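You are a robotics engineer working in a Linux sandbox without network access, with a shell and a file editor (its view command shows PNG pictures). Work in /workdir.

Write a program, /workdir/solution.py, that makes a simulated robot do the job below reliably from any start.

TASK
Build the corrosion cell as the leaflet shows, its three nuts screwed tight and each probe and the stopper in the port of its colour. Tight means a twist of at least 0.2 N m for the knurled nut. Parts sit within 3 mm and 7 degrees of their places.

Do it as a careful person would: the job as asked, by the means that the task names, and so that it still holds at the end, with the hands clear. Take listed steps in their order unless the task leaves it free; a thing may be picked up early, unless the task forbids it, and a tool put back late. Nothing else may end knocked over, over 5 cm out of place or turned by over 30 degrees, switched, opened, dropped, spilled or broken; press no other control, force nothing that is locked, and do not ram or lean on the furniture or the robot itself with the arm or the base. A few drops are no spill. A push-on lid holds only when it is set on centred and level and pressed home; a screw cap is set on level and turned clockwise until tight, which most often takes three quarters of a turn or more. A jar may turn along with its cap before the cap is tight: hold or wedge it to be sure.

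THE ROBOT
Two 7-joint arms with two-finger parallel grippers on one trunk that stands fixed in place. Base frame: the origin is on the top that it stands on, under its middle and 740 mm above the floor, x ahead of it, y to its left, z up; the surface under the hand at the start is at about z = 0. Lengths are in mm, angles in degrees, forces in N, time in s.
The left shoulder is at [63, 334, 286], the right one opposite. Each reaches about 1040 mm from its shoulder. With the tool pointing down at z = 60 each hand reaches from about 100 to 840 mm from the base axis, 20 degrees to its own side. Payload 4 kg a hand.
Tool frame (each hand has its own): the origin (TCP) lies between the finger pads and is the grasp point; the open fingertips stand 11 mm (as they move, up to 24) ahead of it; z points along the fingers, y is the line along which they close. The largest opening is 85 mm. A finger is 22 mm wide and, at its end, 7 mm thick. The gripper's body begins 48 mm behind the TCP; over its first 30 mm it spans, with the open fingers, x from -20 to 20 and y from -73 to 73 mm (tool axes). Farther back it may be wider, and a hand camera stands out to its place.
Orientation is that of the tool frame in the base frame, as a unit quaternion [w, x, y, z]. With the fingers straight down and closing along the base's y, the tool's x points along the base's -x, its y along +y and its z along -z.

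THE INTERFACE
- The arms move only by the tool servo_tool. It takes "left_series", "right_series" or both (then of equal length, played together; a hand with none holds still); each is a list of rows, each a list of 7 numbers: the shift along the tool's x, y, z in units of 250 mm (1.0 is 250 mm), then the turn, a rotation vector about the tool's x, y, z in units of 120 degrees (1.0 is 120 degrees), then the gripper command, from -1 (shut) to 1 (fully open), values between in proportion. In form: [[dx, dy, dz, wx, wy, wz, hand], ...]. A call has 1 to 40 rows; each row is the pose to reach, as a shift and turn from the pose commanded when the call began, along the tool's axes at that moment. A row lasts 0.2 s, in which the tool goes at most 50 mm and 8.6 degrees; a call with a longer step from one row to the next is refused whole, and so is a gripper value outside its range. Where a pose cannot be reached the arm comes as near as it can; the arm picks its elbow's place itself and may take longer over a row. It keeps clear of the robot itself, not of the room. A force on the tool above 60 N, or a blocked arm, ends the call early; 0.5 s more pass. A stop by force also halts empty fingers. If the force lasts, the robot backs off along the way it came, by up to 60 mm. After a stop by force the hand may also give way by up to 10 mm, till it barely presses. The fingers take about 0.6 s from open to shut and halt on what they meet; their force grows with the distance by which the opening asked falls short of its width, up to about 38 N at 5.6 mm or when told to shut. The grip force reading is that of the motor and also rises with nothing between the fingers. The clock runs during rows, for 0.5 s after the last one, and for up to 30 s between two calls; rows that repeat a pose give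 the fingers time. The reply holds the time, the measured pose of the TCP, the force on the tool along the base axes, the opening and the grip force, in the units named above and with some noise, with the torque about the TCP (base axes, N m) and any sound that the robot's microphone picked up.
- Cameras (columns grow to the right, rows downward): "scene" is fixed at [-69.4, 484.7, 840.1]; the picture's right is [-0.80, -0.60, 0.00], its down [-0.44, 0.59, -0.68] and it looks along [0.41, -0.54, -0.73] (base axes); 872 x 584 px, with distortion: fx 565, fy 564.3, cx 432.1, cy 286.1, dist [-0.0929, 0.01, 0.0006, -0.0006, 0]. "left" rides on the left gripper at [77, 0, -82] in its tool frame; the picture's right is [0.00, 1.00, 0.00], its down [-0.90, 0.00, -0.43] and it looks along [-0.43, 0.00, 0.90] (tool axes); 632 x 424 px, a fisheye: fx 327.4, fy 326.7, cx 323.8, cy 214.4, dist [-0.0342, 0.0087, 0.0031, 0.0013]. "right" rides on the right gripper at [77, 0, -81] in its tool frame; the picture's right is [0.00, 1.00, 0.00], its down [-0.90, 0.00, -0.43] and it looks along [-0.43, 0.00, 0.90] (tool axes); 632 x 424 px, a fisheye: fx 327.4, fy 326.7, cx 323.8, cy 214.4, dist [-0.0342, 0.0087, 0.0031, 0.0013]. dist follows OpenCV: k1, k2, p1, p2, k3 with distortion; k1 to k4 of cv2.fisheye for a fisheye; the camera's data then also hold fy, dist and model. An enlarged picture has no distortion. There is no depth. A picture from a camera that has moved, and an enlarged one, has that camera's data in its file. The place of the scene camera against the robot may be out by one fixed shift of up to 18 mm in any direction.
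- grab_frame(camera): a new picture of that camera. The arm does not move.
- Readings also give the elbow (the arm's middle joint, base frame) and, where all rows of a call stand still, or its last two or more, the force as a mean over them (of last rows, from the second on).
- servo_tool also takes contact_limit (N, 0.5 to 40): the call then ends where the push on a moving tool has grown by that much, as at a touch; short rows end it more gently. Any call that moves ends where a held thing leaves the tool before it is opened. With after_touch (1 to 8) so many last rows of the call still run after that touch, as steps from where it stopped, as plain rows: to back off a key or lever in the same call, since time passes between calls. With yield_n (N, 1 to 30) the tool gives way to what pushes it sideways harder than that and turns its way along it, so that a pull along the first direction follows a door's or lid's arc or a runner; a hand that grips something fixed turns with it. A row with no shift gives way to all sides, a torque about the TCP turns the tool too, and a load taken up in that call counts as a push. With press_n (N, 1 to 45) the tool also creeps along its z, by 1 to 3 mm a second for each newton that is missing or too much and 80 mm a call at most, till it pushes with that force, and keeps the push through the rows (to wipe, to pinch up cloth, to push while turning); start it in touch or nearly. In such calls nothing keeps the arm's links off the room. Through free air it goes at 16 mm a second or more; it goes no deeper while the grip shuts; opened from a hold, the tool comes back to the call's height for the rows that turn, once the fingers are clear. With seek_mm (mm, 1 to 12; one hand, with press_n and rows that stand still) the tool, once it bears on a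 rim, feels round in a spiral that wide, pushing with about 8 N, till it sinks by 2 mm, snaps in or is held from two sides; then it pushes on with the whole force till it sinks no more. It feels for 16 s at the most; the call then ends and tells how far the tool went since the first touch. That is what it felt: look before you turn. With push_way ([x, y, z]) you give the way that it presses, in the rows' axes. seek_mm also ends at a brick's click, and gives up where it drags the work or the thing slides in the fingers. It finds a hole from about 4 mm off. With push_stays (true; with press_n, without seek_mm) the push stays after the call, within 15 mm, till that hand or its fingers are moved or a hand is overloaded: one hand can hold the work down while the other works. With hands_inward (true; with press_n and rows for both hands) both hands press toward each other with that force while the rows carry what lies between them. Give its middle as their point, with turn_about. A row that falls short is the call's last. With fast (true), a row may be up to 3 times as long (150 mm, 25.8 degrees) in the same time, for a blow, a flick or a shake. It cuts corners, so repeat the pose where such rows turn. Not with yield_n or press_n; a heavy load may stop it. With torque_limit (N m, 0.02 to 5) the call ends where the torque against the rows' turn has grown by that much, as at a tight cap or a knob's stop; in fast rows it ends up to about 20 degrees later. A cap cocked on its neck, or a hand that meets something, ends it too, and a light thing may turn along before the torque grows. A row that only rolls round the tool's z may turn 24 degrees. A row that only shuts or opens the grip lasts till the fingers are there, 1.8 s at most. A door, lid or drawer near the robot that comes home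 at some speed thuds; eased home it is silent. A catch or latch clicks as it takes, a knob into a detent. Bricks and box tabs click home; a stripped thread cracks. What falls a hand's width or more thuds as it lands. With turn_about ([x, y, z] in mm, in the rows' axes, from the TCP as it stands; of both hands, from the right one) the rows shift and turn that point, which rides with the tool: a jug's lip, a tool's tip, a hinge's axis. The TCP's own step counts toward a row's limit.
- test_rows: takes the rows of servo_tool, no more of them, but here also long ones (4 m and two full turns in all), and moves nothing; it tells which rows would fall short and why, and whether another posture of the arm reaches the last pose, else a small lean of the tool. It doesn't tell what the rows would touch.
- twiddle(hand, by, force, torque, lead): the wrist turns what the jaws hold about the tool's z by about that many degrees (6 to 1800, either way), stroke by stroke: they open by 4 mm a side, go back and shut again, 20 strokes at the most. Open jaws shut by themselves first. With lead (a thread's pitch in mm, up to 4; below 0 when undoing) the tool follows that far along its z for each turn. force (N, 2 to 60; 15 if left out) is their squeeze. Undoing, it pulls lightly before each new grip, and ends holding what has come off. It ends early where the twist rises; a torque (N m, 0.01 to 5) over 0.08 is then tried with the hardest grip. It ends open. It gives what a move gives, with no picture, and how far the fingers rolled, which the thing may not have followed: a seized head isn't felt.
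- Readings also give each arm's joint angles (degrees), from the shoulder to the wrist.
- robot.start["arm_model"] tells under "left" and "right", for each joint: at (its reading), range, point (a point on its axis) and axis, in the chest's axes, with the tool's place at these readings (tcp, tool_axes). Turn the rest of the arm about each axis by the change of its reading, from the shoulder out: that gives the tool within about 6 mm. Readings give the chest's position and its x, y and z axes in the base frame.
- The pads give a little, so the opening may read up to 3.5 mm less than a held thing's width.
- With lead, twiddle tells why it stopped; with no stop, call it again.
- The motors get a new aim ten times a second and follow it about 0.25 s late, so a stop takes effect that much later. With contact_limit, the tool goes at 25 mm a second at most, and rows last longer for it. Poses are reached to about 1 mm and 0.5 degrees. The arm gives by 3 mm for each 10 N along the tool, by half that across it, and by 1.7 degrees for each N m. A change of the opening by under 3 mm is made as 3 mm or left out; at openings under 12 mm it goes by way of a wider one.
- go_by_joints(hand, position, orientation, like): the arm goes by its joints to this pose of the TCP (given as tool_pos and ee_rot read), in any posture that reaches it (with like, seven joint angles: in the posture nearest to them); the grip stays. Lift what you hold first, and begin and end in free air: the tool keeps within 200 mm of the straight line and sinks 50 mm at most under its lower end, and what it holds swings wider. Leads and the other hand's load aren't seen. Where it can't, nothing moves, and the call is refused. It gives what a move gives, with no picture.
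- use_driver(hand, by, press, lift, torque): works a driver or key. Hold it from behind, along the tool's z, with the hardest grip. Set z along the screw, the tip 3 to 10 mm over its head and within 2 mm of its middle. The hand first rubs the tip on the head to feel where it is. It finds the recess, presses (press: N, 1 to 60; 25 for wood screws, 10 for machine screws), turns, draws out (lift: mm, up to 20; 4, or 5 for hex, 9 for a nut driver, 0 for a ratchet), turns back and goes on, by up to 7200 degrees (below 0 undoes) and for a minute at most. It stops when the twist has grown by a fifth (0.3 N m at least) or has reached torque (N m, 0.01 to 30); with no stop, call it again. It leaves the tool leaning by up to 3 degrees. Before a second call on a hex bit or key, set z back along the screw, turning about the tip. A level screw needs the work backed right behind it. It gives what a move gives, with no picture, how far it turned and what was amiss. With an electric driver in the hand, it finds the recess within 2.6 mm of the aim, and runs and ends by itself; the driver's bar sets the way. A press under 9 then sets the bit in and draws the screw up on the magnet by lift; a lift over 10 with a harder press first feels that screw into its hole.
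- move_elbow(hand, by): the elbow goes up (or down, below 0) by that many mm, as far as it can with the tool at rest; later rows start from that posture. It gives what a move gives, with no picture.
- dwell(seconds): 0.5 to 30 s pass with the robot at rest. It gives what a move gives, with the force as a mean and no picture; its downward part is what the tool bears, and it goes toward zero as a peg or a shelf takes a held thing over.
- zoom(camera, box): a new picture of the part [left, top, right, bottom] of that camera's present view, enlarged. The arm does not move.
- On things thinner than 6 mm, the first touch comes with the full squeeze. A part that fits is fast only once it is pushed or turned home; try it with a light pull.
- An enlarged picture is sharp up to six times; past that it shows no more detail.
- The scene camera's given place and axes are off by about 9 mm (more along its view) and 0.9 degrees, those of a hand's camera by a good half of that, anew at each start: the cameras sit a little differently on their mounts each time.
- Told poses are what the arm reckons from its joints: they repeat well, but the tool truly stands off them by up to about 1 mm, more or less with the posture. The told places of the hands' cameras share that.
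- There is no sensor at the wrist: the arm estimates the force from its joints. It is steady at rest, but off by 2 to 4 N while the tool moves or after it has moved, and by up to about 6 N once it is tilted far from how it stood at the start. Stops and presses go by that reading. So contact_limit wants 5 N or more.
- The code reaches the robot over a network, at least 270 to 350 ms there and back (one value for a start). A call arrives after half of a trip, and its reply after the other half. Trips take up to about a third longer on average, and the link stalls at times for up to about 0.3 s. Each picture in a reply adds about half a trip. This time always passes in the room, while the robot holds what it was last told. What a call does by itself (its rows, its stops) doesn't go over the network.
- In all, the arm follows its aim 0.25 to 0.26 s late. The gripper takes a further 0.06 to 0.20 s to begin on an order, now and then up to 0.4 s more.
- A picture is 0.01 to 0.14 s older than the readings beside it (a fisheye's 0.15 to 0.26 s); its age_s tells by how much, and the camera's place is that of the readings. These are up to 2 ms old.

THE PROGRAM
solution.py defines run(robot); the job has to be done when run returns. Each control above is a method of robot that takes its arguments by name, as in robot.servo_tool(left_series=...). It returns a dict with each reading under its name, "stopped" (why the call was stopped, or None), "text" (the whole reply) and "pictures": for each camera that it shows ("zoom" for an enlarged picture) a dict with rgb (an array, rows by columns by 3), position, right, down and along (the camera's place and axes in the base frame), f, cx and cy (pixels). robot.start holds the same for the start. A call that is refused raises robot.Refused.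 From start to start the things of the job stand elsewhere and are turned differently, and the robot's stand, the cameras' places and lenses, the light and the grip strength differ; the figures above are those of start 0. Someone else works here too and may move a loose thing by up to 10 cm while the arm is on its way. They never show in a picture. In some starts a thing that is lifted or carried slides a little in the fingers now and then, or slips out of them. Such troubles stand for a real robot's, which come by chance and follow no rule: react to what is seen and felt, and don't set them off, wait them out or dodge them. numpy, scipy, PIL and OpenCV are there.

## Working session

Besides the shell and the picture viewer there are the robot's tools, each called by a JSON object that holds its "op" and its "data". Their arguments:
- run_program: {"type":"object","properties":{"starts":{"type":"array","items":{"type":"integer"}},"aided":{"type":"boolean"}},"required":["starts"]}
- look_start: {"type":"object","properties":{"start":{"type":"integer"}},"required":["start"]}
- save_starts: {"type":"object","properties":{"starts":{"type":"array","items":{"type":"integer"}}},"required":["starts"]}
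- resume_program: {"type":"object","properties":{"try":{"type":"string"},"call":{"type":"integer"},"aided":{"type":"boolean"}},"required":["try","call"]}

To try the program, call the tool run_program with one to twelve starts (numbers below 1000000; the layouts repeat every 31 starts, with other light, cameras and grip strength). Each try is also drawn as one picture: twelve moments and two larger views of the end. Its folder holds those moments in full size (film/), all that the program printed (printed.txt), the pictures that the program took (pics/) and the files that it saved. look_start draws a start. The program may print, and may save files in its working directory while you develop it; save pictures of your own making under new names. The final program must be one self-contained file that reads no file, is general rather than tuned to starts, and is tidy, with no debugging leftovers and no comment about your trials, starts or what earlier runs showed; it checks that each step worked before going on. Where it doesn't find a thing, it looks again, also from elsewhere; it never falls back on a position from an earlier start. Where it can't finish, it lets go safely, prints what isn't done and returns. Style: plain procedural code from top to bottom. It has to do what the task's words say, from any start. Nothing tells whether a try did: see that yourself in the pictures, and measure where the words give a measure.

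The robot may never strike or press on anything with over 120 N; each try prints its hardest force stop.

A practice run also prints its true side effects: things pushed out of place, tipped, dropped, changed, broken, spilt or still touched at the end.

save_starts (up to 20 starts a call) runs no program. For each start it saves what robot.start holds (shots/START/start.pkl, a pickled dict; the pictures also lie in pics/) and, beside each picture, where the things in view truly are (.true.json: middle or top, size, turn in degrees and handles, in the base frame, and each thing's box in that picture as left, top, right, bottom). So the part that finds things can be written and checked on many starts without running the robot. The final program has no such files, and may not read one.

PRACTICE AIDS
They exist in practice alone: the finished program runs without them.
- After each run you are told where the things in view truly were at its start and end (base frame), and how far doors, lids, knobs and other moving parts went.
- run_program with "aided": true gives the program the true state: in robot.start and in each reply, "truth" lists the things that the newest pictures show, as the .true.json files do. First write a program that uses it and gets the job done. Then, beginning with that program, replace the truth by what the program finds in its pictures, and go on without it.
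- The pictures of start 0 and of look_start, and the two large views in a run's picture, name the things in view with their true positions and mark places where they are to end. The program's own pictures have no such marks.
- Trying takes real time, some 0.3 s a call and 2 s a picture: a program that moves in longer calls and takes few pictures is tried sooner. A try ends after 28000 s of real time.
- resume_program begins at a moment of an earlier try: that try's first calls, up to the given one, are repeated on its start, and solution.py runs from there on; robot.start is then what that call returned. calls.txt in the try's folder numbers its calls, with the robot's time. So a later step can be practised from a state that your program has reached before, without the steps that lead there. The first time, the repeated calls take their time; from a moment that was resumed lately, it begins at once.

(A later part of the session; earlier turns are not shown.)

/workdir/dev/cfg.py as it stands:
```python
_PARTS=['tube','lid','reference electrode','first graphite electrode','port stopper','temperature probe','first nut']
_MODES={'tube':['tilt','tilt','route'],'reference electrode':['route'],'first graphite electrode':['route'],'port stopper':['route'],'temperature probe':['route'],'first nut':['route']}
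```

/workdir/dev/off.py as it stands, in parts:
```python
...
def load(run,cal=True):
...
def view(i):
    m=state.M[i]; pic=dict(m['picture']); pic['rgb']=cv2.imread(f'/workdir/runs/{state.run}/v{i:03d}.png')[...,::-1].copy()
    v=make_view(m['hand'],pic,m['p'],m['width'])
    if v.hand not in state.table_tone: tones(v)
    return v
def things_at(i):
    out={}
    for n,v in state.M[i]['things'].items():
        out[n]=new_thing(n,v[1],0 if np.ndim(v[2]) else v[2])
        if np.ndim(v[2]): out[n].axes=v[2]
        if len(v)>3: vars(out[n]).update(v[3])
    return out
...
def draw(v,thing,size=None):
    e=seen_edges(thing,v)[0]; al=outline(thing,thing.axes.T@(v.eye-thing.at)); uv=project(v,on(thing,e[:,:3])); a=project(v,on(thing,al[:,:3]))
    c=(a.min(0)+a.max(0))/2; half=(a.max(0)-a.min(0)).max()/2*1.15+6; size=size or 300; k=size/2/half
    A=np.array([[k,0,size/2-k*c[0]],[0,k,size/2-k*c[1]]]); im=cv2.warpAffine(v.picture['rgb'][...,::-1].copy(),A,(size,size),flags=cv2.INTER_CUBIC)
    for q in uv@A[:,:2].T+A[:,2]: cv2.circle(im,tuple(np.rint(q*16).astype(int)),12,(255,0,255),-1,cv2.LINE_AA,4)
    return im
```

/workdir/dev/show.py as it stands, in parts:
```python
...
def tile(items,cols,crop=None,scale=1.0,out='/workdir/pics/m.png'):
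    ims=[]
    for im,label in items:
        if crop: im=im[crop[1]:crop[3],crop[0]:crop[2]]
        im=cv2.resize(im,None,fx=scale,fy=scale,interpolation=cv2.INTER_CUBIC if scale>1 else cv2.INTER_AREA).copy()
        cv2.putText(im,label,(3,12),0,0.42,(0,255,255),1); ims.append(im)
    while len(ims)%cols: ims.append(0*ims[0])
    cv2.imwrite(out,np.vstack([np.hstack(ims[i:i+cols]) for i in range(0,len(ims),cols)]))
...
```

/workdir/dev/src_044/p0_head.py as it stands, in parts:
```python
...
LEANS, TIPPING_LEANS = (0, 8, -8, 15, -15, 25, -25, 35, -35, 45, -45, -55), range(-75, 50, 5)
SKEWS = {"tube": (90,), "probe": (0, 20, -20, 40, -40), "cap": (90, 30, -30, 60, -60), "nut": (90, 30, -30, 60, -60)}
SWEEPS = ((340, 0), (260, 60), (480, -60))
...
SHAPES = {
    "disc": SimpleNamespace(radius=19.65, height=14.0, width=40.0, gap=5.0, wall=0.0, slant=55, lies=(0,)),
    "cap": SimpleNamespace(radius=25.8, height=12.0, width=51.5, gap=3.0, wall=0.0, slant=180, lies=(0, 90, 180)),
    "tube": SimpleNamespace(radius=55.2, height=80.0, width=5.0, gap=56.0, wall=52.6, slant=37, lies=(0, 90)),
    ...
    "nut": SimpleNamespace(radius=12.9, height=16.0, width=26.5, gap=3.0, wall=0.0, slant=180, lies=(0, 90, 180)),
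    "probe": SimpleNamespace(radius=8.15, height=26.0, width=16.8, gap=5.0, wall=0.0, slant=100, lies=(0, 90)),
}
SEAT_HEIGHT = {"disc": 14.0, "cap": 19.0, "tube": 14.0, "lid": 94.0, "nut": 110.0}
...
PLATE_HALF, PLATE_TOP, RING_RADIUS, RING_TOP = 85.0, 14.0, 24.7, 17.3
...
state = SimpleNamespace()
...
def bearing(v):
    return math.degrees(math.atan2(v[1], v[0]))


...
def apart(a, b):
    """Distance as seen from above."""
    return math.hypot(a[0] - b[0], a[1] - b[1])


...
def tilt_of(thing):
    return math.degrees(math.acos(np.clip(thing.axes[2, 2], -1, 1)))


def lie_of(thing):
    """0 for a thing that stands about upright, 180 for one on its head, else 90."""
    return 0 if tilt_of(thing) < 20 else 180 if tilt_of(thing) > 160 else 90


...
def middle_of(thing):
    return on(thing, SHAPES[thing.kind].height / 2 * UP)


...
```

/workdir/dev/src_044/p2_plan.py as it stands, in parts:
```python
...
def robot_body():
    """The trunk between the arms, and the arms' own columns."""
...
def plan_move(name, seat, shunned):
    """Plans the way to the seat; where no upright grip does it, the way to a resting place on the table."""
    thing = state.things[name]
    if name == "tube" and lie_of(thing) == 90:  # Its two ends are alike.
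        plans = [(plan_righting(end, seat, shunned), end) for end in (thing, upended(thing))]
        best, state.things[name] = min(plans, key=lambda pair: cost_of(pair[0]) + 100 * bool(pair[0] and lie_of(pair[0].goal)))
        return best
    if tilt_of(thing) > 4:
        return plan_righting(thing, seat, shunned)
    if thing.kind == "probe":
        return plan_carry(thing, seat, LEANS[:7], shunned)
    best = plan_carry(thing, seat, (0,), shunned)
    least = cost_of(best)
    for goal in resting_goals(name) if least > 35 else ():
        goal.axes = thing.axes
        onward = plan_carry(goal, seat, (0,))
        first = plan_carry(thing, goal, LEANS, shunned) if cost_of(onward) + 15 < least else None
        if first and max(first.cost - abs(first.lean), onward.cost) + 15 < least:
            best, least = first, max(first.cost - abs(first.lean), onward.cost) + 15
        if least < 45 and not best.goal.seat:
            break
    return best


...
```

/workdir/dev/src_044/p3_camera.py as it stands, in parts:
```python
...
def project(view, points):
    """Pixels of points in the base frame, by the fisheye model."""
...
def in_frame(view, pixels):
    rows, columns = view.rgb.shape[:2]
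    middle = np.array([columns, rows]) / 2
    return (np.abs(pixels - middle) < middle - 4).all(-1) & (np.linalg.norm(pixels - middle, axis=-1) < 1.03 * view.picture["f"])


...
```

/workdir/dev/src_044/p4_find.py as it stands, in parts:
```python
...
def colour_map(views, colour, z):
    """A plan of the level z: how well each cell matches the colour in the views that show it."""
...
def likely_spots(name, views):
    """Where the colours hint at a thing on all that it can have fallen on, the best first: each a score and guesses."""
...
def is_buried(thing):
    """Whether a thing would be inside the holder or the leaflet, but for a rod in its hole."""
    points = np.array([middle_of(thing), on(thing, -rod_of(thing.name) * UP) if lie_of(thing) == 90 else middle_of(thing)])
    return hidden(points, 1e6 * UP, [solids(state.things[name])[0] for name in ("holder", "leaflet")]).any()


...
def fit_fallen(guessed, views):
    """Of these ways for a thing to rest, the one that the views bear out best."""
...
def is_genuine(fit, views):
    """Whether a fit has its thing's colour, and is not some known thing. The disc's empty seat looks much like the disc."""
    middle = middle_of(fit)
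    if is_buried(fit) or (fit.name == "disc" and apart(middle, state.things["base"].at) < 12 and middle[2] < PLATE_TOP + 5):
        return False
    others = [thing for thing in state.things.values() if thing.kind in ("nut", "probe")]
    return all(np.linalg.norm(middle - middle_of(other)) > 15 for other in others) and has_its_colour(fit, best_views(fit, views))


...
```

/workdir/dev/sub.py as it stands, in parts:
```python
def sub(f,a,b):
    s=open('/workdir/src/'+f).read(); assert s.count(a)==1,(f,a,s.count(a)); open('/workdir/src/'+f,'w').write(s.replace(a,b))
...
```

```bash
cd /workdir && cat dev/show.py dev/log.py dev/drop.py build.sh; cat /tmp/cfg.py; grep -n "disc" runs/040_start197/log.txt | head -70
```

```text
import pickle,sys,cv2,numpy as np,re
def meta(run): return pickle.load(open(f'/workdir/runs/{run}/meta.pkl','rb'))
def tile(items,cols,crop=None,scale=1.0,out='/workdir/pics/m.png'):
    ims=[]
    for im,label in items:
        if crop: im=im[crop[1]:crop[3],crop[0]:crop[2]]
        im=cv2.resize(im,None,fx=scale,fy=scale,interpolation=cv2.INTER_CUBIC if scale>1 else cv2.INTER_AREA).copy()
        cv2.putText(im,label,(3,12),0,0.42,(0,255,255),1); ims.append(im)
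    while len(ims)%cols: ims.append(0*ims[0])
    cv2.imwrite(out,np.vstack([np.hstack(ims[i:i+cols]) for i in range(0,len(ims),cols)]))
if __name__=='__main__':
    cols,scale=int(sys.argv[1]),float(sys.argv[2]); crop=eval(sys.argv[3]); pat=sys.argv[4]; items=[]
    for run in sys.argv[5:]:
        for i,m in enumerate(meta(run)):
            tag=' '.join(map(str,m['tag']))
            if re.search(pat,f'{i} {tag}'): items.append((cv2.imread(f'/workdir/runs/{run}/v{i:03d}.png'),f'{run[-3:]} {i} {tag}'[:44]))
    print(len(items)); tile(items[:40],cols,crop,scale)


import pickle, time, traceback
TRUTH=[None]; _LOG=open('log.txt','w'); _META=[]; _TAG=[('start',)]; _T0=time.time()
def _fmt(x):
    if isinstance(x,SimpleNamespace): return '{'+' '.join(f'{k}={_fmt(v)}' for k,v in vars(x).items())+'}'
    if isinstance(x,(float,np.floating)): return '%.2f'%x
    if isinstance(x,dict): return ' '.join(f'{k}={_fmt(v)}' for k,v in x.items())
    if isinstance(x,list): return '['+' '.join(map(_fmt,x))+']'
    if isinstance(x,np.ndarray): return str(x.round(2).tolist())
    return str(x)
def note(*a):
    if a[0] not in('fit','candidate','mount','carry','plan','in_port'): _TAG[0]=a
    print('## %.0f %.0f'%(state.now['clock'],time.time()-_T0),*map(_fmt,a),file=_LOG,flush=True)
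def _set_truth(r):
    t=r.get('truth')
    if t is not None: TRUTH[0]=t['things'] if isinstance(t,dict) else t
_ask=ask; _N=[0]
def ask(method,**k):
    h=k.get('hand') or k.get('camera') or ('left' if 'left_series' in k else 'right' if 'right_series' in k else None)
    opts={a:b for a,b in k.items() if a not in('left_series','right_series','hand','like','orientation')}
    try: r=_ask(method,**k)
    except state.robot.Refused as e:
        print('   REFUSED',method,h,_fmt(opts)[:200],str(e)[:300],file=_LOG,flush=True); raise
    _N[0]+=1
    extra=[l[:260] for l in r['text'].split('\n') if l and not l.startswith(('left_','right_','chest','clock','truth','left joints','right joints'))]
    if method=='grab_frame':
        _set_truth(r)
        tag=_TAG[0]; nm=tag[1] if len(tag)>1 and isinstance(tag[1],str) else ''
        if TRUTH[0] and nm in state.things:
            th=state.things[nm]; key={'probe':nm.replace('first ','').replace('second ',''),'base':'cell base'}.get(th.kind,th.kind)
            c=[t for t in TRUTH[0] if t['name'].endswith(key) and (th.kind=='probe' or t['name']!='gas tube')]
            c.sort(key=lambda t:np.linalg.norm(np.array(t['centre'])-tool_pose(h)[0]))
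            print('   truth',len(_META),[(t['centre'],t['yaw'],t['tilt'],t['foot_top_z']) for t in c[:1]],file=_LOG,flush=True)
    elif method=='test_rows':
        if 'every row' not in r['text']: print('  ',_N[0],'test_rows',r['text'][:400],file=_LOG,flush=True)
    elif method not in('dwell','zoom') and h:
        print('  ',_N[0],method[:5],h[0],r[h+'_tool_pos'],'F',r[h+'_wrist_force'],'Tz',r[h+'_torque'][2],'w',r[h+'_width'],r[h+'_grasp_force'],'j',[round(v) for v in r[h+'_joint angles']],{a:b for a,b in opts.items() if a!='position'} or '',extra or '',file=_LOG,flush=True)
    return r
_make_view=make_view
def make_view(hand,picture,p,width):
    _META.append(dict(tag=tuple(_fmt(x) if not isinstance(x,(str,int,float)) else x for x in _TAG[0]),hand=hand,picture={k:v for k,v in picture.items() if k!='rgb'},p=list(p),width=width,truth=TRUTH[0],call=_N[0],mount=state.mounts[hand].copy(),things={n:(t.kind,t.at.copy(),t.axes.copy(),{'in_port':t.in_port}) for n,t in state.things.items()}))
    print('   view',len(_META)-1,file=_LOG,flush=True)
    cv2.imwrite('v%03d.png'%(len(_META)-1),picture['rgb'][...,::-1])
    pickle.dump(_META,open('meta.pkl','wb'))
    return _make_view(hand,picture,p,width)
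_run=run
def run(robot):
    _set_truth(robot.start)
    try: _run(robot)
    except Exception:
        traceback.print_exc(file=_LOG); _LOG.flush(); print('CRASH')
    note('end')

_carry=carry; _DROPPED=set(); _RNG=[None]; _T=[0]
def _truth_of(name,near):
    th=new_thing(name,near); key={'probe':name.replace('first ','').replace('second ','')}.get(th.kind,th.kind)
    c=[t for t in TRUTH[0] or [] if t['name'].endswith(key) and (th.kind=='probe' or t['name']!='gas tube')]
    return [(t['centre'],t['tilt']) for t in sorted(c,key=lambda t:apart(t['centre'],near))[:1]]
def carry(name,plan):
    if name in _DROPPED or not plan.goal.seat or name not in _MODES: return _carry(name,plan)
    _DROPPED.add(name); rng=_RNG[0]; mode=rng.choice(_MODES[name]); hand=plan.hand; thing=state.things[name]
    if mode=='route':
        (p0,R0),(p,R)=state.aim[hand],pose_for(plan); p=p+max(plan.goal.entry+50,110-plan.goal.at[2])*UP
        way=plan_route(name,plan,(p,R),R0,R,0.0); move(hand,*way.first,step=25); poses=route(hand,state.aim[hand],way.end,way.bow)
        play(hand,poses[:max(1,int(len(poses)*rng.uniform(0.15,1.0)))])
    else:
        goals=[g for g in resting_goals(name)[:5] if 330<apart(g.at,SHOULDER[hand])<600] or resting_goals(name); goal=goals[rng.integers(len(goals))]
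        goal.at=goal.at+(rod_of(name)-40*(name in PROBES))*UP; goal.entry=0
        _carry(name,SimpleNamespace(**{**vars(plan),'goal':goal,'leave':bearing(goal.at-SHOULDER[hand])})); p,R=state.aim[hand]
        lean={'tube':-70,'probe':-25}.get(thing.kind,-75 if mode=='tilt' else -85); move(hand,p+25*UP,R); move(hand,p+(25 if name in('tube',*PROBES) else -25)*UP,tool_axes(heading_of(R),lean))
    if opening(hand)>2: set_opening(hand,85)
    ask('dwell',seconds=2); note('dropped',name,mode); print(name,mode,end=': ')
    return False
_find_again=find_again
def find_again(name,hand):
    _find_again(name,hand); t=state.things[name]
    if t.kind in SHAPES: print('found',middle_of(t).round().tolist(),round(tilt_of(t)),'%.2f'%t.support,'true',_truth_of(name,t.at),end='; ')
_plan_move=plan_move
def plan_move(*a):
    if state.now['clock']>_T[0]+800: raise Unfinished('clock')
    return _plan_move(*a)
def run(robot):
    _set_truth(robot.start); begin(robot)
    try:
        survey(); _RNG[0]=np.random.default_rng(int(state.things['base'].at[0]*10))
        for name in _PARTS:
            _T[0]=state.now['clock']
            if _T[0]>2200: break
            if name in NUTS: state.studs[name]=STUD_BEARINGS[NUTS.index(name)]
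            try: fit_part(name); print('ok',name,round(state.now['clock']-_T[0]))
            except Unfinished as e:
                print('FAILED',name,e); note('failed',name,str(e)); clear_hands()
                if name in ('disc','tube','lid'): break
    except Exception:
        traceback.print_exc(file=_LOG); _LOG.flush(); print('CRASH')
    note('end')
#!/bin/bash
# build.sh dev | final
cd /workdir
python3 - "$1" <<'PY'
import sys,re
parts=[open('src/'+f).read().strip('\n') for f in ('p0_head.py','p1_motion.py','p2_plan.py','p3_camera.py','p4_find.py','p5_task.py')]
s='\n\n\n'.join(parts)+'\n'
if sys.argv[1]=='final': s=''.join(l for l in s.splitlines(True) if not re.match(r'\s*(note|peek)\(',l))
else: s+=open('dev/log.py').read()
open('solution.py','w').write(s)
PY
python3 -c "import ast;ast.parse(open('/workdir/solution.py').read())"; python3 -m pyflakes solution.py 2>/dev/null | head; wc -l solution.py
_PARTS=['cap','tube','lid','first nut','second nut','reference electrode','temperature probe']
_MODES={'cap':['tilt'],'tube':['tilt'],'first nut':['tilt'],'second nut':['tilt'],'reference electrode':['tilt'],'temperature probe':['tilt']}
_PARTS.insert(0,'disc')
86:## 160 361 candidate disc [276.67, 565.12, 0.0] 0.00 0.78 0.88
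87:## 160 362 candidate disc [218.71, -635.68, 0.0] 0.00 0.52 0.27
96:## 160 404 plan disc {lean=0 tip=0.00 side=1 width=40.00 play=20.00 makeshift=False hand=left take=50.00 leave=-50.00 goal={name=disc kind=disc at=[410.0, -60.0, 0.0] axes=[[1.0, 0.0, 0.0], [0.0, 1.0, 0.0], [0.0, 0.0, 1.0]] in_port=False entry=0.00 seat=False} cost=3.19}
101:## 204 430 take disc 45
104:## 206 433 fit disc [276.37, 564.25, 0.0] [-0.31, -0.87, 0.0] 0.00 0.00 0.87
106:## 210 436 take disc 0
109:## 212 438 fit disc [276.32, 564.3, 0.0] [-0.04, 0.05, 0.0] 0.00 0.00 0.92
112:## 217 443 gripped disc
114:## 220 446 lifted disc
117:## 222 449 fit disc [276.48, 564.18, 110.03] [0.1, -0.06, 0.03] 0.00 0.10 0.84
118:## 222 449 carry disc 4.65 137.67 70 0.00 0.00
120:## 228 455 after disc
121:## 228 455 find_again disc
133:## 253 480 candidate disc [406.97, -33.11, 111.73] best [400.6, -33.5, 118.73] 0.07 0.14 248
134:## 253 481 candidate disc [240.0, 207.0, 10.0] best [238.9, 206.45, 17.0] 0.00 0.89 192
135:## 253 481 candidate disc [423.0, 408.0, 10.0] best [423.92, 410.39, 17.0] 0.00 0.54 129
136:## 253 482 candidate disc [531.0, 411.0, 10.0] best [527.44, 408.92, 19.31] 5.99 0.55 172
137:## 253 482 candidate disc [444.0, 321.0, 10.0] best [448.13, 317.47, 17.0] 0.00 0.45 188
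138:## 253 483 candidate disc [231.0, -63.0, 100.0] best [234.96, -63.35, 107.0] 0.00 0.31 239
139:## 253 483 candidate disc [225.0, 96.0, 0.0] best [224.19, 89.81, 11.66] 17.23 0.87 17
140:## 253 484 candidate disc [273.0, 51.0, 100.0] best [276.23, 51.07, 107.0] 0.00 0.30 264
141:## 253 484 candidate disc [198.0, 141.0, 14.0] best [200.74, 139.72, 21.0] 0.00 0.24 267
157:## 298 521 candidate disc [531.0, 411.0, 10.0] best [532.33, 414.45, 20.94] 13.75 0.22 271
174:## 343 555 candidate disc [423.0, 408.0, 10.0] best [423.27, 414.89, 19.95] 12.11 0.27 272
191:## 388 587 candidate disc [444.0, 321.0, 10.0] best [449.98, 330.76, 17.0] 0.00 0.18 265
212:## 428 626 candidate disc [406.97, -33.11, 111.73] best [400.6, -33.5, 118.73] 0.07 0.14 248
213:## 428 627 candidate disc [441.0, 381.0, 10.0] best [438.9, 387.41, 21.88] 7.90 0.35 270
214:## 428 627 candidate disc [240.0, 216.0, 10.0] best [239.89, 217.77, 17.0] 0.00 0.74 192
215:## 428 628 candidate disc [426.0, 417.0, 10.0] best [427.32, 427.68, 17.0] 0.00 0.21 240
216:## 428 629 candidate disc [462.0, 417.0, 10.0] best [468.43, 421.72, 23.01] 3.87 0.26 267
217:## 428 629 candidate disc [252.0, -72.0, 100.0] best [253.06, -79.69, 107.0] 0.00 0.19 231
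218:## 428 630 candidate disc [300.0, 42.0, 100.0] best [297.95, 41.02, 107.0] 0.00 0.25 235
219:## 428 631 candidate disc [177.0, 237.0, 14.0] best [180.89, 227.38, 30.96] 24.37 0.42 207
220:## 428 631 candidate disc [246.0, 222.0, 14.0] best [245.06, 223.41, 21.0] 0.00 0.47 281
236:## 480 668 candidate disc [246.0, 222.0, 14.0] best [238.42, 213.94, 21.0] 0.00 0.30 273
254:## 527 702 candidate disc [441.0, 381.0, 10.0] best [438.1, 381.05, 20.31] 10.00 0.39 241
272:## 568 729 candidate disc [177.0, 237.0, 14.0] best [173.49, 244.05, 21.58] 6.41 0.18 237
294:## 617 774 candidate disc [406.97, -33.11, 111.73] best [400.6, -33.5, 118.73] 0.07 0.14 248
295:## 617 775 candidate disc [237.0, 213.0, 10.0] best [235.26, 209.34, 22.67] 11.23 0.50 252
296:## 617 775 candidate disc [9.0, 333.0, 0.0] best [11.9, 331.73, 7.0] 0.00 0.56 81
297:## 617 776 candidate disc [651.0, 186.0, 0.0] best [659.15, 184.05, 7.0] 0.00 0.23 195
298:## 617 776 candidate disc [93.0, -330.0, 0.0] best [84.52, -326.73, 7.0] 0.00 0.45 116
299:## 617 777 candidate disc [678.0, -210.0, 0.0] best [676.46, -206.67, 13.57] 7.54 0.62 93
300:## 617 778 candidate disc [252.0, -72.0, 100.0] best [252.47, -72.63, 107.0] 0.00 0.18 237
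316:## 670 822 candidate disc [237.0, 213.0, 10.0] best [235.26, 209.34, 22.67] 11.23 0.50 252
335:## 713 851 candidate disc [678.0, -210.0, 0.0] best [683.31, -204.25, 7.0] 0.00 0.20 241
353:## 778 889 candidate disc [9.0, 333.0, 0.0] best [15.88, 340.17, 13.48] 11.97 0.28 164
374:## 826 933 candidate disc [406.97, -33.11, 111.73] best [400.39, -26.05, 118.73] 0.07 0.15 227
375:## 826 934 candidate disc [651.0, 186.0, 0.0] best [659.15, 184.05, 7.0] 0.00 0.23 195
376:## 826 934 candidate disc [93.0, -330.0, 0.0] best [84.5, -326.76, 7.0] 0.00 0.45 116
377:## 826 935 candidate disc [687.0, -171.0, 0.0] best [686.8, -170.14, 7.0] 0.00 0.19 223
378:## 826 936 candidate disc [252.0, 105.0, 0.0] best [257.81, 106.42, 7.0] 0.00 0.13 250
379:## 826 937 candidate disc [252.0, -72.0, 100.0] best [252.51, -72.65, 107.0] 0.00 0.18 237
396:## 874 967 candidate disc [93.0, -330.0, 0.0] best [87.53, -331.71, 10.31] 10.00 0.00 0
409:## 909 990 candidate disc [406.97, -33.11, 111.73] best [403.94, -25.0, 118.73] 0.07 0.07 272
427:## 949 1016 candidate disc [651.0, 186.0, 0.0] best [659.63, 180.83, 7.0] 0.00 0.23 247
428:## 949 1016 found disc [233.99, 209.83, 15.81] [0.18, -0.07, 0.98] 0.50
429:## 949 1016 plan disc {lean=0 tip=0.00 side=1 width=40.00 play=20.00 makeshift=False hand=right take=80.00 leave=10.00 goal={name=disc kind=disc at=[410.0, -60.0, 0.0] axes=[[1.0, 0.0, 0.0], [0.0, 1.0, 0.0], [0.0, 0.0, 1.0]] in_port=False entry=0.00 seat=False} cost=8.08}
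435:## 966 1026 take disc 45
438:## 968 1028 fit disc [233.34, 216.46, 15.81] [-0.64, 6.64, 0.0] 0.73 11.23 0.65
440:## 970 1030 plan disc {lean=0 tip=0.00 side=1 width=40.00 play=20.00 makeshift=False hand=right take=80.00 leave=10.00 goal={name=disc kind=disc at=[410.0, -60.0, 0.0] axes=[[1.0, 0.0, 0.0], [0.0, 1.0, 0.0], [0.0, 0.0, 1.0]] in_port=False entry=0.00 seat=False} cost=7.54}
445:## 977 1034 take disc 45
448:## 978 1035 fit disc [233.34, 216.74, 15.81] [-0.01, 0.27, 0.0] 0.73 11.23 0.57
450:## 983 1038 take disc 0
453:## 984 1040 fit disc [234.23, 217.44, 15.81] [0.89, 0.7, 0.0] 0.73 11.23 0.47
458:## 995 1046 plan disc {lean=0 tip=0.00 side=1 width=40.00 play=20.00 makeshift=False hand=right take=-30.00 leave=10.00 goal={name=disc kind=disc at=[410.0, -60.0, 0.0] axes=[[1.0, 0.0, 0.0], [0.0, 1.0, 0.0], [0.0, 0.0, 1.0]] in_port=False entry=0.00 seat=False} cost=11.10}
463:## 1008 1053 take disc 45
466:## 1010 1056 fit disc [239.59, 210.08, 15.81] [5.37, -7.37, 0.0] 0.73 11.23 0.47
468:## 1012 1057 plan disc {lean=0 tip=0.00 side=1 width=40.00 play=20.00 makeshift=False hand=right take=80.00 leave=10.00 goal={name=disc kind=disc at=[410.0, -60.0, 0.0] axes=[[1.0, 0.0, 0.0], [0.0, 1.0, 0.0], [0.0, 0.0, 1.0]] in_port=False entry=0.00 seat=False} cost=9.59}
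473:## 1024 1064 take disc 45
```

```bash
cd /workdir && ./build.sh dev && ls dev && sed -n 1,60p dev/t_aug.py && grep -l "meta.pkl\|meta(" dev/*.py
```

```text
1958 solution.py
a1.py
a2.py
a3.py
a4.py
a5.py
a6.py
base.py
bench.py
cfg.py
chk.py
drop.py
episodes.pkl
ev.py
exp1.py
exp2.py
exp3.py
exp4.py
exp5.py
exp6.py
exp_press.py
exp_screen.py
exp_torque.py
expc.py
lint.py
log.py
mont.py
off.py
p1_motion.py
p4_aided_old.py
show.py
solution_014.py
src_014
src_017
src_018
src_019
src_020
src_021
src_022
src_040
src_044
st668.py
sub.py
sum.py
t_176.py
t_aug.py
t_bundle.py
t_cal.py
t_close.py
t_col.py
t_dry.py
t_fall.py
t_fallen.py
t_find.py
t_flip.py
t_geo.py
t_held.py
t_home.py
t_lay.py
t_leaf.py
t_lid.py
t_nut.py
t_nut2.py
t_nutc.py
t_photo.py
t_plan.py
t_push.py
t_pushlog.py
t_rank.py
t_search.py
t_take.py
t_tight.py
t_tone.py
t_torque.py
t_yaw.py
tight.py
truth.py
v.py
# survey under other exposures and casts:  t_aug.py aug[,aug] run...
exec(open('/workdir/dev/off.py').read())
def note(*a):
    if a[0]=='candidate': C.append(a)
AUG={'none':None,'bright':(215,0.03,-0.07),'burnt':(238,0.0,0.0),'dark':(85,-0.1,0.05),'orange':(150,0.4,-0.23),'borange':(185,0.4,-0.23),'blue':(170,-0.3,0.25)}
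def gains(aug):
    state.table_tone={}; T={h:[] for h in HANDS}
    for i in tags('survey')[:6]: v=view(i); tones(v); T[v.hand].append(v.table_tone)
    def rgb(b,r,bl): return np.array([np.exp(r),1,np.exp(bl)])*3*b/(np.exp(r)+1+np.exp(bl))
    state.table_tone={}
    return {h:rgb(*AUG[aug])/rgb(np.exp(np.median(T[h],0)[0]),*np.median(T[h],0)[1:]) if AUG[aug] else 1 for h in HANDS}
def aview(i,G):
    m=state.M[i]; pic=dict(m['picture']); im=cv2.imread(f'/workdir/runs/{state.run}/v{i:03d}.png')[...,::-1]
    pic['rgb']=np.clip(im*G[m['hand']],0,255).round().astype(np.uint8)
    return make_view(m['hand'],pic,m['p'],m['width'])
if __name__=='__main__':
  for run in sys.argv[2:]:
    for aug in sys.argv[1].split(','):
        M=load(run); tk=(tags('^take') or [len(M)-1])[0]; T=things_at(tk)
        if 'lid' not in T: T['lid']=new_thing('lid',[437,96.5,0],-3)
        G=gains(aug); vs=[aview(i,G) for i in tags('start|survey|cal') if i<min(tk,24)]; t0=time.time(); line=[]
        cb=candidates('base',[v for v,i in zip(vs,range(8))]); line.append('B%s'%[round(apart(c.at,T['base'].at)) for c in cb[:2]]+'%.0f'%(100*cb[0].score if cb else 0))
        for n in [*FIXTURES,"lid","cap","tube",*NUTS,"disc",*PROBES]:
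            C=[]
            if not locate_all([n],vs): line.append('!!'+n+' NONE %s'%[(round(c[4],2),round(c[5],2)) for c in C]); state.things[n]=T[n]; continue
            f=state.things[n]; k=f.kind; t=min([t for t in T.values() if t.kind==k and (k!='probe' or PROBES[t.name][0]==PROBES[n][0])],key=lambda t:apart(t.at,f.at))
            d=apart(t.at,f.at); dy=abs(wrap(yaw_of(f)-yaw_of(t))) if k in('base','lid','leaflet') else 0
            nm=n.split()[0][:3] if k=='probe' else k[:3]
            if d>(12 if k=='leaflet' else 4) or dy>5: line.append('!!%s %.0f/%.0f %.0f,%.0f'%(nm,d,dy,100*f.score,100*f.support))
            elif f.score<0.3 or f.support<1.25*LEAST_SUPPORT[k]: line.append('%s %.0f,%.0f'%(nm,100*f.score,100*f.support))
        print(run[-3:],aug,'|'.join(line),'%.0fs'%(time.time()-t0),flush=True)
dev/bench.py
dev/exp6.py
dev/log.py
dev/off.py
dev/show.py
dev/solution_014.py
dev/t_nut.py
dev/t_nut2.py
dev/t_tone.py
dev/t_yaw.py
```

```bash
cd /workdir && cat dev/off.py dev/bench.py dev/t_search.py; cat > dev/t_edge.py <<'E'
exec(open('/workdir/dev/off.py').read())
sys.path.insert(0,'/workdir/dev'); from show import tile
M=load('040_start197'); at=np.array([404,20,20.]); items=[]
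for i in range(25,len(M)):
    v=view(i); px=project(v,at[None])[0]; d=np.linalg.norm(v.eye-at)
    if in_frame(v,px[None])[0] and len(items)<24:
        r=int(327*55/d); im=cv2.getRectSubPix(v.picture['rgb'][...,::-1].copy(),(2*r,2*r),tuple(map(float,px)))
        items.append((cv2.resize(im,(200,200),interpolation=cv2.INTER_CUBIC),f'{i} d{d:.0f}'))
print([t for t in M[40]['truth'] if 'disc' in t['name'] or 'sample' in t['name']])
tile(items,6)
E
python3 dev/t_edge.py
```

```text
import sys,time,pickle,os,re
sys.path.insert(0,'/workdir/dev')
for f in ('p0_head.py','p1_motion.py','p2_plan.py','p3_camera.py','p4_find.py'):
    if os.path.exists('/workdir/src/'+f): exec(compile(open('/workdir/src/'+f).read(),f,'exec'))
from truth import *
from show import tile
np.set_printoptions(precision=2,suppress=True,linewidth=200)
RUNS=['011_start%d'%s for s in (1,2,3,6,7,10,11,12,14,18)]
def note(*a): pass
def load(run,cal=True):
    state.M=pickle.load(open(f'/workdir/runs/{run}/meta.pkl','rb')); state.run=run
    state.mounts={h:np.zeros(6) for h in HANDS}; state.calibrated=dict.fromkeys(HANDS,False); state.things={}; state.table_tone={}
    f=f'/workdir/runs/{run}/mounts.pkl'
    if cal and os.path.exists(f): state.mounts=pickle.load(open(f,'rb')); state.calibrated=dict.fromkeys(HANDS,True)
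    elif cal and np.any(state.M[-1]['mount']):
        for m in state.M: state.mounts[m['hand']]=m['mount']
        state.calibrated=dict.fromkeys(HANDS,True)
    return state.M
def view(i):
    m=state.M[i]; pic=dict(m['picture']); pic['rgb']=cv2.imread(f'/workdir/runs/{state.run}/v{i:03d}.png')[...,::-1].copy()
    v=make_view(m['hand'],pic,m['p'],m['width'])
    if v.hand not in state.table_tone: tones(v)
    return v
def things_at(i):
    out={}
    for n,v in state.M[i]['things'].items():
        out[n]=new_thing(n,v[1],0 if np.ndim(v[2]) else v[2])
        if np.ndim(v[2]): out[n].axes=v[2]
        if len(v)>3: vars(out[n]).update(v[3])
    return out
def tags(pat): return [i for i,m in enumerate(state.M) if re.search(pat,' '.join(map(str,m['tag'])))]
def draw(v,thing,size=None):
    e=seen_edges(thing,v)[0]; al=outline(thing,thing.axes.T@(v.eye-thing.at)); uv=project(v,on(thing,e[:,:3])); a=project(v,on(thing,al[:,:3]))
    c=(a.min(0)+a.max(0))/2; half=(a.max(0)-a.min(0)).max()/2*1.15+6; size=size or 300; k=size/2/half
    A=np.array([[k,0,size/2-k*c[0]],[0,k,size/2-k*c[1]]]); im=cv2.warpAffine(v.picture['rgb'][...,::-1].copy(),A,(size,size),flags=cv2.INTER_CUBIC)
    for q in uv@A[:,:2].T+A[:,2]: cv2.circle(im,tuple(np.rint(q*16).astype(int)),12,(255,0,255),-1,cv2.LINE_AA,4)
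    return im
# episodes of find_again from the logs: run, name, view ids, truth
import sys,glob,re,pickle; sys.path.insert(0,'/workdir/dev')
from off import *
def centre_of(t):
    if t.kind=='probe': return on(t,((26 if t.name=='port stopper' else 34)-rod_of(t.name))/2*UP)
    if t.kind=='lid': return on(t,[0,8.8,15])
    return middle_of(t)
def key_of(name): return name.replace('first ','').replace('second ','').replace('third ','')
def matches(t,name): return t['name'].endswith(key_of(name)) and (name in PROBES or t['name']!='gas tube')
def collect():
    out=[]
    for d in sorted(glob.glob('/workdir/runs/0[12][0-9]_start*')):
        run=d.split('/')[-1]
        if run<'014' or not os.path.exists(d+'/meta.pkl'): continue
        M=load(run); ep=None; eps=[]
        for l in open(d+'/log.txt'):
            m=re.match(r'## \S+ \S+ (\S+) ?(.*)',l)
            if m and m[1]=='find_again': ep=dict(run=run,name=m[2].strip(),ids=[]); eps.append(ep)
            elif m and m[1] in('found','failed','plan','end','take'): ep=None
            elif ep is not None and l.startswith('   view'): ep['ids'].append(int(l.split()[1]))
        for ep in eps:
            name,ids=ep['name'],ep['ids']
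            if not ids or name=='base': continue
            known=[centre_of(t) for n,t in things_at(ids[0]).items() if n!=name and key_of(n)==key_of(name)]
            c=[t for i in ids[::-1] for t in M[i]['truth'] or [] if matches(t,name) and all(np.linalg.norm(np.array(t['centre'])-k)>9 for k in known)]
            ep['true']=c[0] if c else None
            ep['kinds']=''.join('S' if M[i]['tag'][0]=='survey' else 'O' if M[i]['tag'][0]=='cal' and M[i]['tag'][2]==330 else 'c' for i in ids)
            if len(out)<1 or sum(o['run']==run and o['name']==name for o in out)<4: out.append(ep)
    pickle.dump(out,open('/workdir/dev/episodes.pkl','wb')); return out
def episodes(): return pickle.load(open('/workdir/dev/episodes.pkl','rb'))
def enter(ep):
    M=load(ep['run']); state.things=things_at(ep['ids'][0]); state.things.pop(ep['name'],None)
    state.table=ConvexHull(np.vstack([r[r[:,2]<25] for r in [robot_body(),*map(body,state.things.values())]])[:,:2]).equations
    for i in range(ep['ids'][0],-1,-1):
        if ep['name'] in M[i]['things']: return things_at(i)[ep['name']]
def is_right(fit,ep): return ep['true'] is not None and np.linalg.norm(centre_of(fit)-ep['true']['centre'])<(14 if fit.kind in('probe','tube','lid') else 8)
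if __name__=='__main__':
    E=collect(); import collections
    print(len(E),collections.Counter((key_of(e['name']),e['true'] is not None) for e in E))
    print([(k,e['run'][:3]+e['run'][9:],e['name'][:9],e['kinds'][:12]) for k,e in enumerate(E) if e['true'] is None])
# rough stage of the search on the logged episodes; dumps the features of each candidate
from bench import *
def shares(fit,views):
    shape=SHAPES[fit.kind]; colour=paint_of(fit); out=[]
    inner=on(fit,circle(max(0.7*shape.radius,shape.wall),0.75*shape.height,24))
    for v in views:
        sh=visible(v,inner,fit.name)
        if sh.mean()>0.5: out.append((sample(likeness(v,colour),project(v,inner[sh])[None])>0.1).mean())
    return out
E=episodes(); part=int(sys.argv[1]); pat=sys.argv[2]; R={}
for k,ep in enumerate(E):
    if ep['true'] is None or not re.search(pat,ep['name']) or k%2!=part: continue
    lost=enter(ep); n=len(ep['kinds'])-len(ep['kinds'].lstrip('O')); views=[view(i) for i in ep['ids'][:n]]; t0=time.time()
    if 'holder' not in state.things or not views: continue
    options=[(0.6,[lost])]
    for score,g in likely_spots(ep['name'],views):
        if len(options)<9 and all(np.linalg.norm(middle_of(g[0])-middle_of(o[0]))>8 or len(o)!=len(g) for _,o in options[1:]): options.append((score,g))
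    rows=[]
    for score,g in options:
        f=fit_fallen(g,views); rows.append(dict(score=score,fit=f,g=g,right=is_right(f,ep),near=np.linalg.norm(middle_of(f)-ep['true']['centre']),sh=shares(f,views),gen=is_genuine(f,views)))
    R[k]=rows; print(k,ep['run'][:3]+ep['run'][9:],ep['name'][:12],'%.0fs'%(time.time()-t0),' '.join(('*' if r['right'] else '')+'%.2f/%.2f/%d/%.1f'%(r['score'],r['fit'].support,r['fit'].count,np.mean(r['sh'] or [0])) for r in rows),flush=True)
    pickle.dump(R,open(f'/tmp/rough_{sys.argv[3]}_{part}.pkl','wb'))
[{'name': 'polished sample disc', 'centre': [404.0, 20.0, 20.0], 'size': [40.0, 40.0, 14.0], 'yaw': -147.0, 'tilt': 90, 'foot_top_z': [-8.0, 48.0]}]
```

View /workdir/pics/m.png

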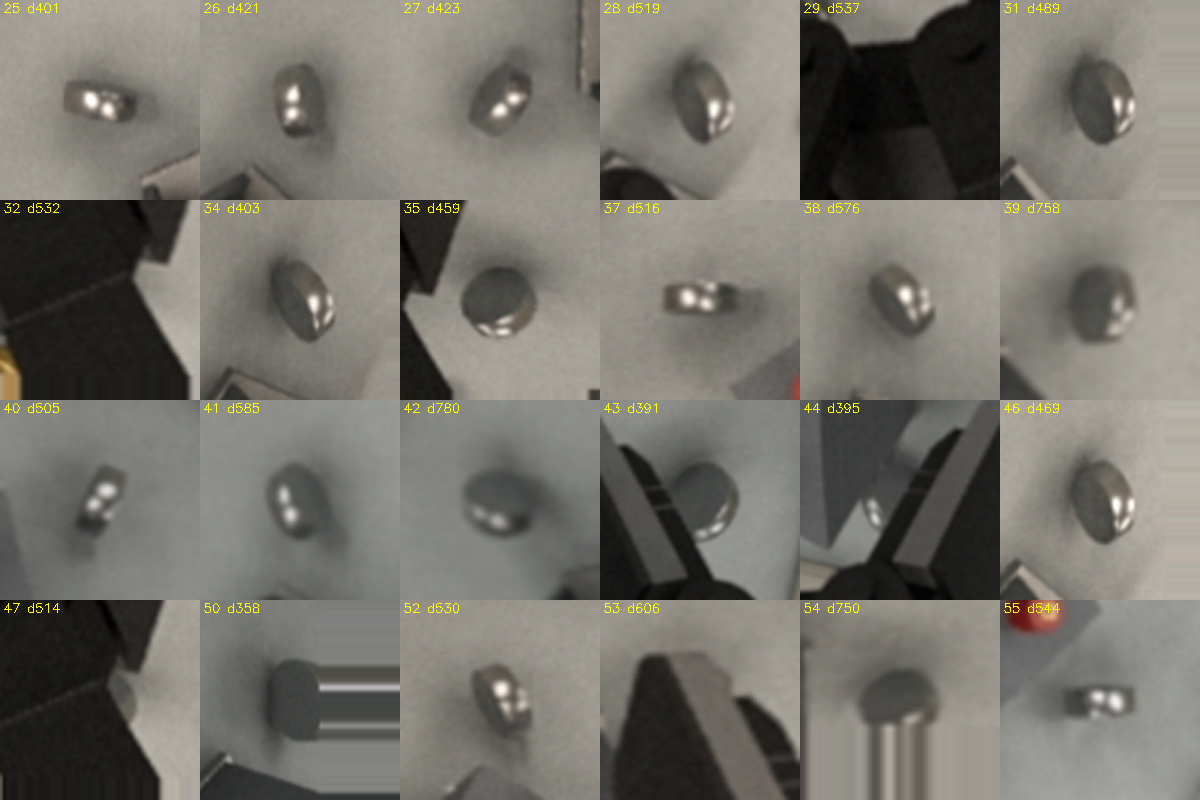

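```bash
cd /workdir && grep -h -A6 "after disc" runs/0{18,19,21,25,40}_*/log.txt | grep "fit disc" | awk '{print $NF}' | sort -n | tr '\n' ' '; echo; grep -h "found disc" runs/0*/log.txt | head -30; cat dev/sub.py
```

```text
0.56 0.61 0.62 0.63 0.64 0.65 0.66 0.66 0.66 0.66 0.66 0.66 0.66 0.67 0.67 0.67 0.67 0.67 0.68 0.68 0.69 0.69 0.69 0.69 0.69 0.70 0.70 0.71 0.71 0.71 0.71 0.71 0.71 0.71 0.72 0.72 0.72 0.72 0.72 0.72 0.72 0.73 0.73 0.73 0.74 0.74 0.75 0.75 0.75 0.75 0.75 0.76 0.76 0.76 0.76 0.77 0.77 0.79 0.80 0.80 0.82 0.83 0.84 0.87 0.87 0.89 0.90 0.92 0.96 
## 409 509 found disc [363.03, 109.03, 0.0] [0.0, 0.0, 1.0] 0.79
## 352 415 found disc [404.29, 151.57, 0.0] [0.0, 0.0, 1.0] 0.84
## 396 494 found disc [375.91, -11.63, 0.0] [0.0, 0.0, 1.0] 0.77
## 415 500 found disc [315.05, -140.44, 9.11] [-0.03, -0.43, 0.9] 0.68
## 351 420 found disc [300.51, 106.61, 8.57] [-0.39, 0.12, 0.91] 0.74
## 305 388 found disc [254.86, 4.47, 18.45] [0.2, 0.03, 0.98] 0.82
## 290 456 found disc [206.4, 347.35, 1.6] [-0.01, -0.01, 1.0] 0.65
## 453 603 found disc [263.13, 239.36, 0.0] [0.0, 0.0, 1.0] 0.79
## 453 560 found disc [100.51, 103.7, 0.0] [0.0, 0.0, 1.0] 0.75
## 560 676 found disc [272.42, 18.45, 18.41] [-0.16, 0.06, 0.98] 0.82
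## 360 520 found disc [352.19, -166.27, 17.13] [0.06, -0.12, 0.99] 0.82
## 475 650 found disc [342.04, -103.83, 17.49] [0.0, 0.15, 0.99] 0.89
## 329 428 found disc [259.84, 158.77, 0.0] [0.0, 0.0, 1.0] 0.79
## 355 529 found disc [246.83, 206.88, 18.59] [-0.01, -0.0, 1.0] 0.85
## 356 527 found disc [345.31, 95.0, 14.0] [0.0, 0.0, 1.0] 0.79
## 290 420 found disc [298.95, 454.71, 0.0] [0.0, 0.0, 1.0] 0.75
## 312 519 found disc [367.53, 237.34, 0.0] [0.0, 0.0, 1.0] 0.77
## 949 1016 found disc [233.99, 209.83, 15.81] [0.18, -0.07, 0.98] 0.50
## 1728 1564 found disc [233.91, 212.61, 15.81] [0.18, -0.07, 0.98] 0.46
## 2500 2063 found disc [233.77, 212.65, 15.81] [0.18, -0.07, 0.98] 0.44
## 3233 2505 found disc [234.62, 216.71, 15.81] [0.18, -0.07, 0.98] 0.44
## 379 607 found disc [386.41, 330.36, 0.0] [0.0, 0.0, 1.0] 0.80
## 488 699 found disc [310.74, 108.1, 18.89] [-0.01, -0.0, 1.0] 0.86
def sub(f,a,b):
    s=open('/workdir/src/'+f).read(); assert s.count(a)==1,(f,a,s.count(a)); open('/workdir/src/'+f,'w').write(s.replace(a,b))
def between(f,a,b,new):
    s=open('/workdir/src/'+f).read(); i=s.index(a); j=s.index(b,i) if b else len(s); open('/workdir/src/'+f,'w').write(s[:i]+new+s[j:])
```

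```bash
cd /workdir && for t in "take disc" "lifted disc" "over disc" "enter disc"; do echo $t; grep -h -A4 "$t" $(ls runs/0{18,19,21,25,40}_*/log.txt | grep -v 197) | grep "fit disc" | awk '{print $NF}' | sort -n | head -12| tr '\n' ' '; echo; done; for f in runs/0{18,19,21,25,40}_*/log.txt; do awk '/plan disc/{exit} /candidate disc/{print $NF}' $f | sort -n | tail -1; done | sort -n | head -12 | tr '\n' ' '
```

```text
take disc
0.06 0.07 0.08 0.52 0.52 0.53 0.55 0.55 0.57 0.57 0.57 0.57 
lifted disc
0.30 0.46 0.56 0.60 0.62 0.64 0.69 0.69 0.69 0.69 0.69 0.70 
over disc
0.46 0.57 0.60 0.62 0.63 0.63 0.66 0.67 0.67 0.67 0.68 0.69 
enter disc
0.48 0.53 0.57 0.60 0.61 0.61 0.62 0.63 0.63 0.63 0.64 0.65 
0.48 0.52 0.60 0.60 0.62 0.64 0.65 0.66 0.69 0.70 0.70 0.71 
```

```bash
cd /workdir && python3 - <<'E'
import sys; sys.path.insert(0,'dev')
from sub import *
sub('p0_head.py','gap=5.0, wall=0.0, slant=55, lies=(0,)),\n    "cap"','gap=5.0, wall=0.0, slant=100, lies=(0, 90)),\n    "cap"')
sub('p0_head.py','SKEWS = {"tube": (90,), "probe"','SKEWS = {"disc": (90,), "tube": (90,), "probe"')
sub('p2_plan.py','''    if name == "tube" and lie_of(thing) == 90:  # Its two ends are alike.''','''    if name in ("disc", "tube") and lie_of(thing) == 90:  # Their two ends are alike.''')
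sub('p4_find.py','''    if is_buried(fit) or (fit.name == "disc" and apart(middle, state.things["base"].at) < 12 and middle[2] < PLATE_TOP + 5):
        return False
''','''    over_seat = fit.name == "disc" and apart(middle, state.things["base"].at) < 15
    if is_buried(fit) or (over_seat and (middle[2] < PLATE_TOP + 5 or fit.support < 0.62)):
        return False
''')
E
cat > dev/t_edge.py <<'E'
exec(open('/workdir/dev/off.py').read())
M=load('040_start197'); state.things=things_at(25); state.things.pop('disc',None)
state.table=ConvexHull(np.vstack([r[r[:,2]<25] for r in [robot_body(),*map(body,state.things.values())]])[:,:2]).equations
print([(i,M[i]['tag']) for i in range(23,45)])
ids=[i for i in range(25,30) if M[i]['tag'][0]=='cal' and M[i]['tag'][2]==330]
views=[view(i) for i in ids]; items=[]
for score,g in likely_spots('disc',views)[:12]:
    f=fit_fallen(g,views); print('%.2f'%score,g[0].at,middle_of(f),round(tilt_of(f)),round(bearing(f.axes[:,2])),'%.2f'%f.support,f.count,is_genuine(f,views),'%.2f'%(score*f.support**2*f.count**.5))
    if apart(f.at,[404,20])<20: items+=[(draw(v,f),'') for v in views]
if items: tile(items[:6],3)
E
OMP_NUM_THREADS=1 python3 dev/t_edge.py
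```

```text
[(23, ('take', 'disc', 0)), (24, ('lifted', 'disc')), (25, ('cal', 'left', 330, 0)), (26, ('cal', 'left', 330, 70)), (27, ('cal', 'left', 330, -70)), (28, ('cal', 'left', 170, 0)), (29, ('cal', 'left', 170, 110)), (30, ('cal', 'left', 170, -110)), (31, ('cal', 'left', 170, 0)), (32, ('cal', 'left', 170, 110)), (33, ('cal', 'left', 170, -110)), (34, ('cal', 'left', 170, 0)), (35, ('cal', 'left', 170, 110)), (36, ('cal', 'left', 170, -110)), (37, ('survey', 'left', -55)), (38, ('survey', 'left', -5)), (39, ('survey', 'left', 40)), (40, ('survey', 'right', -55)), (41, ('survey', 'right', -5)), (42, ('survey', 'right', 40)), (43, ('cal', 'right', 170, 0)), (44, ('cal', 'right', 170, 110))]
0.70 [ 219. -165.    0.] [ 220.35 -170.82   19.65] 90 76 0.44 189 True 1.86
0.68 [ 384. -150.    0.] [ 379.67 -159.95   19.65] 90 -107 0.36 283 False 1.47
0.67 [ 510. -135.    0.] [ 518.87 -136.99   19.65] 90 -6 0.49 182 True 2.17
0.65 [ 294. -105.    0.] [304.99 -94.86  19.65] 90 -67 0.29 236 True 0.82
0.60 [531. 429.  10.] [524.04 410.62  20.47] 15 -55 0.56 153 True 2.30
0.55 [498. 333.  10.] [493.65 338.8   29.65] 90 180 0.38 189 True 1.08
0.55 [273.  30. 100.] [281.63  33.8  119.65] 90 -120 0.37 222 True 1.11
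0.55 [198. 102.  10.] [210.08 101.21  17.  ] 0 0 0.33 117 True 0.65
0.53 [198. 102.  14.] [203.17  96.63  33.65] 90 -145 0.29 197 True 0.61
0.51 [552. 399.  10.] [548.16 412.84  29.65] 90 14 0.30 188 True 0.63
0.50 [279. 297.  14.] [284.11 286.13  33.54] 89 31 0.56 160 True 1.98
0.48 [252. -51. 100.] [248.75 -61.16 119.65] 90 51 0.39 251 True 1.18
```

```bash
cd /workdir && cat >> dev/t_edge.py <<'E'
E
cat > dev/t_edge2.py <<'E'
exec(open('/workdir/dev/off.py').read())
M=load('040_start197'); state.things=things_at(25); state.things.pop('disc',None)
print({n:t.at for n,t in state.things.items()})
ims=[]
for ids in ([25,26,27],[25,26,27,37,38,39,40,41,42]):
    views=[view(i) for i in ids]
    m=colour_map(views,'edge',19.65); ims.append(((m*255).astype(np.uint8)[...,None].repeat(3,2)[::-1,::-1].copy(),str(len(ids))))
    i,j=int((404+150)/3),int((20+675)/3); print((m[i-13:i+14:2,j-13:j+14:2]*10).astype(int))
tile(ims,1,scale=2)
E
OMP_NUM_THREADS=1 python3 dev/t_edge2.py
```

```text
{'leaflet': array([501.38, -25.1 ,   0.  ]), 'base': array([235.31, 211.13,   0.  ]), 'holder': array([275.4, -15.3,   0. ]), 'lid': array([478.22, 389.33,   0.  ]), 'cap': array([320.65, 381.29,   0.  ]), 'tube': array([136.54, 534.19,   0.  ]), 'first nut': array([ 204.84, -171.75,    0.  ]), 'second nut': array([ 370.47, -158.6 ,    0.  ]), 'third nut': array([  99.29, -128.13,    0.  ]), 'reference electrode': array([299.98, -25.45, 100.  ]), 'first graphite electrode': array([232.72, -52.31, 100.  ]), 'second graphite electrode': array([318.65,  21.19, 100.  ]), 'port stopper': array([269.88,  40.76, 100.  ]), 'temperature probe': array([280.72, -70.91, 100.  ]), 'gas tube': array([251.18,  -5.45, 100.  ])}
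[[0 1 2 1 2 2 4 5 5 5 4 3 2 3]
 [0 1 1 1 1 1 1 1 3 1 1 1 1 2]
 [1 1 2 4 5 5 3 2 1 1 1 0 1 2]
 [1 1 4 6 4 4 7 5 2 0 1 0 2 3]
 [1 1 5 7 4 9 8 9 6 1 1 2 3 3]
 [1 1 4 7 8 8 9 9 6 5 1 2 2 3]
 [0 1 4 6 8 5 8 9 9 7 3 2 3 2]
 [0 1 3 5 8 4 5 9 9 6 5 4 3 2]
 [0 1 2 6 6 8 5 9 9 4 8 3 3 1]
 [1 1 1 4 6 6 8 4 5 8 6 3 2 0]
 [1 1 1 3 5 6 6 9 9 5 1 2 2 0]
 [1 1 0 2 4 4 3 3 3 3 2 2 1 1]
 [1 0 1 0 1 2 4 3 4 1 1 1 0 0]
 [0 0 0 1 1 2 1 2 2 1 0 0 0 0]]
[[1 1 2 1 2 2 3 4 4 4 3 4 4 3]
 [1 2 1 2 2 2 2 1 2 1 1 1 1 2]
 [1 2 3 5 5 5 4 3 1 1 1 1 2 3]
 [2 2 4 7 5 4 7 5 3 1 2 1 3 3]
 [1 2 4 7 6 9 8 9 6 2 2 3 3 3]
 [1 2 4 6 8 8 9 9 7 4 2 3 2 4]
 [1 2 3 5 8 6 8 9 8 6 3 4 4 3]
 [1 2 3 4 6 5 6 9 9 7 6 5 4 3]
 [1 1 2 5 5 7 6 8 9 6 7 4 4 1]
 [1 1 2 4 5 6 8 5 5 9 6 3 2 1]
 [1 2 1 3 5 5 6 9 9 6 2 2 2 1]
 [1 1 1 2 3 4 3 3 3 3 2 2 1 1]
 [1 0 1 1 1 2 3 2 3 2 1 1 0 0]
 [0 0 0 1 1 1 1 2 2 1 0 0 0 0]]
```

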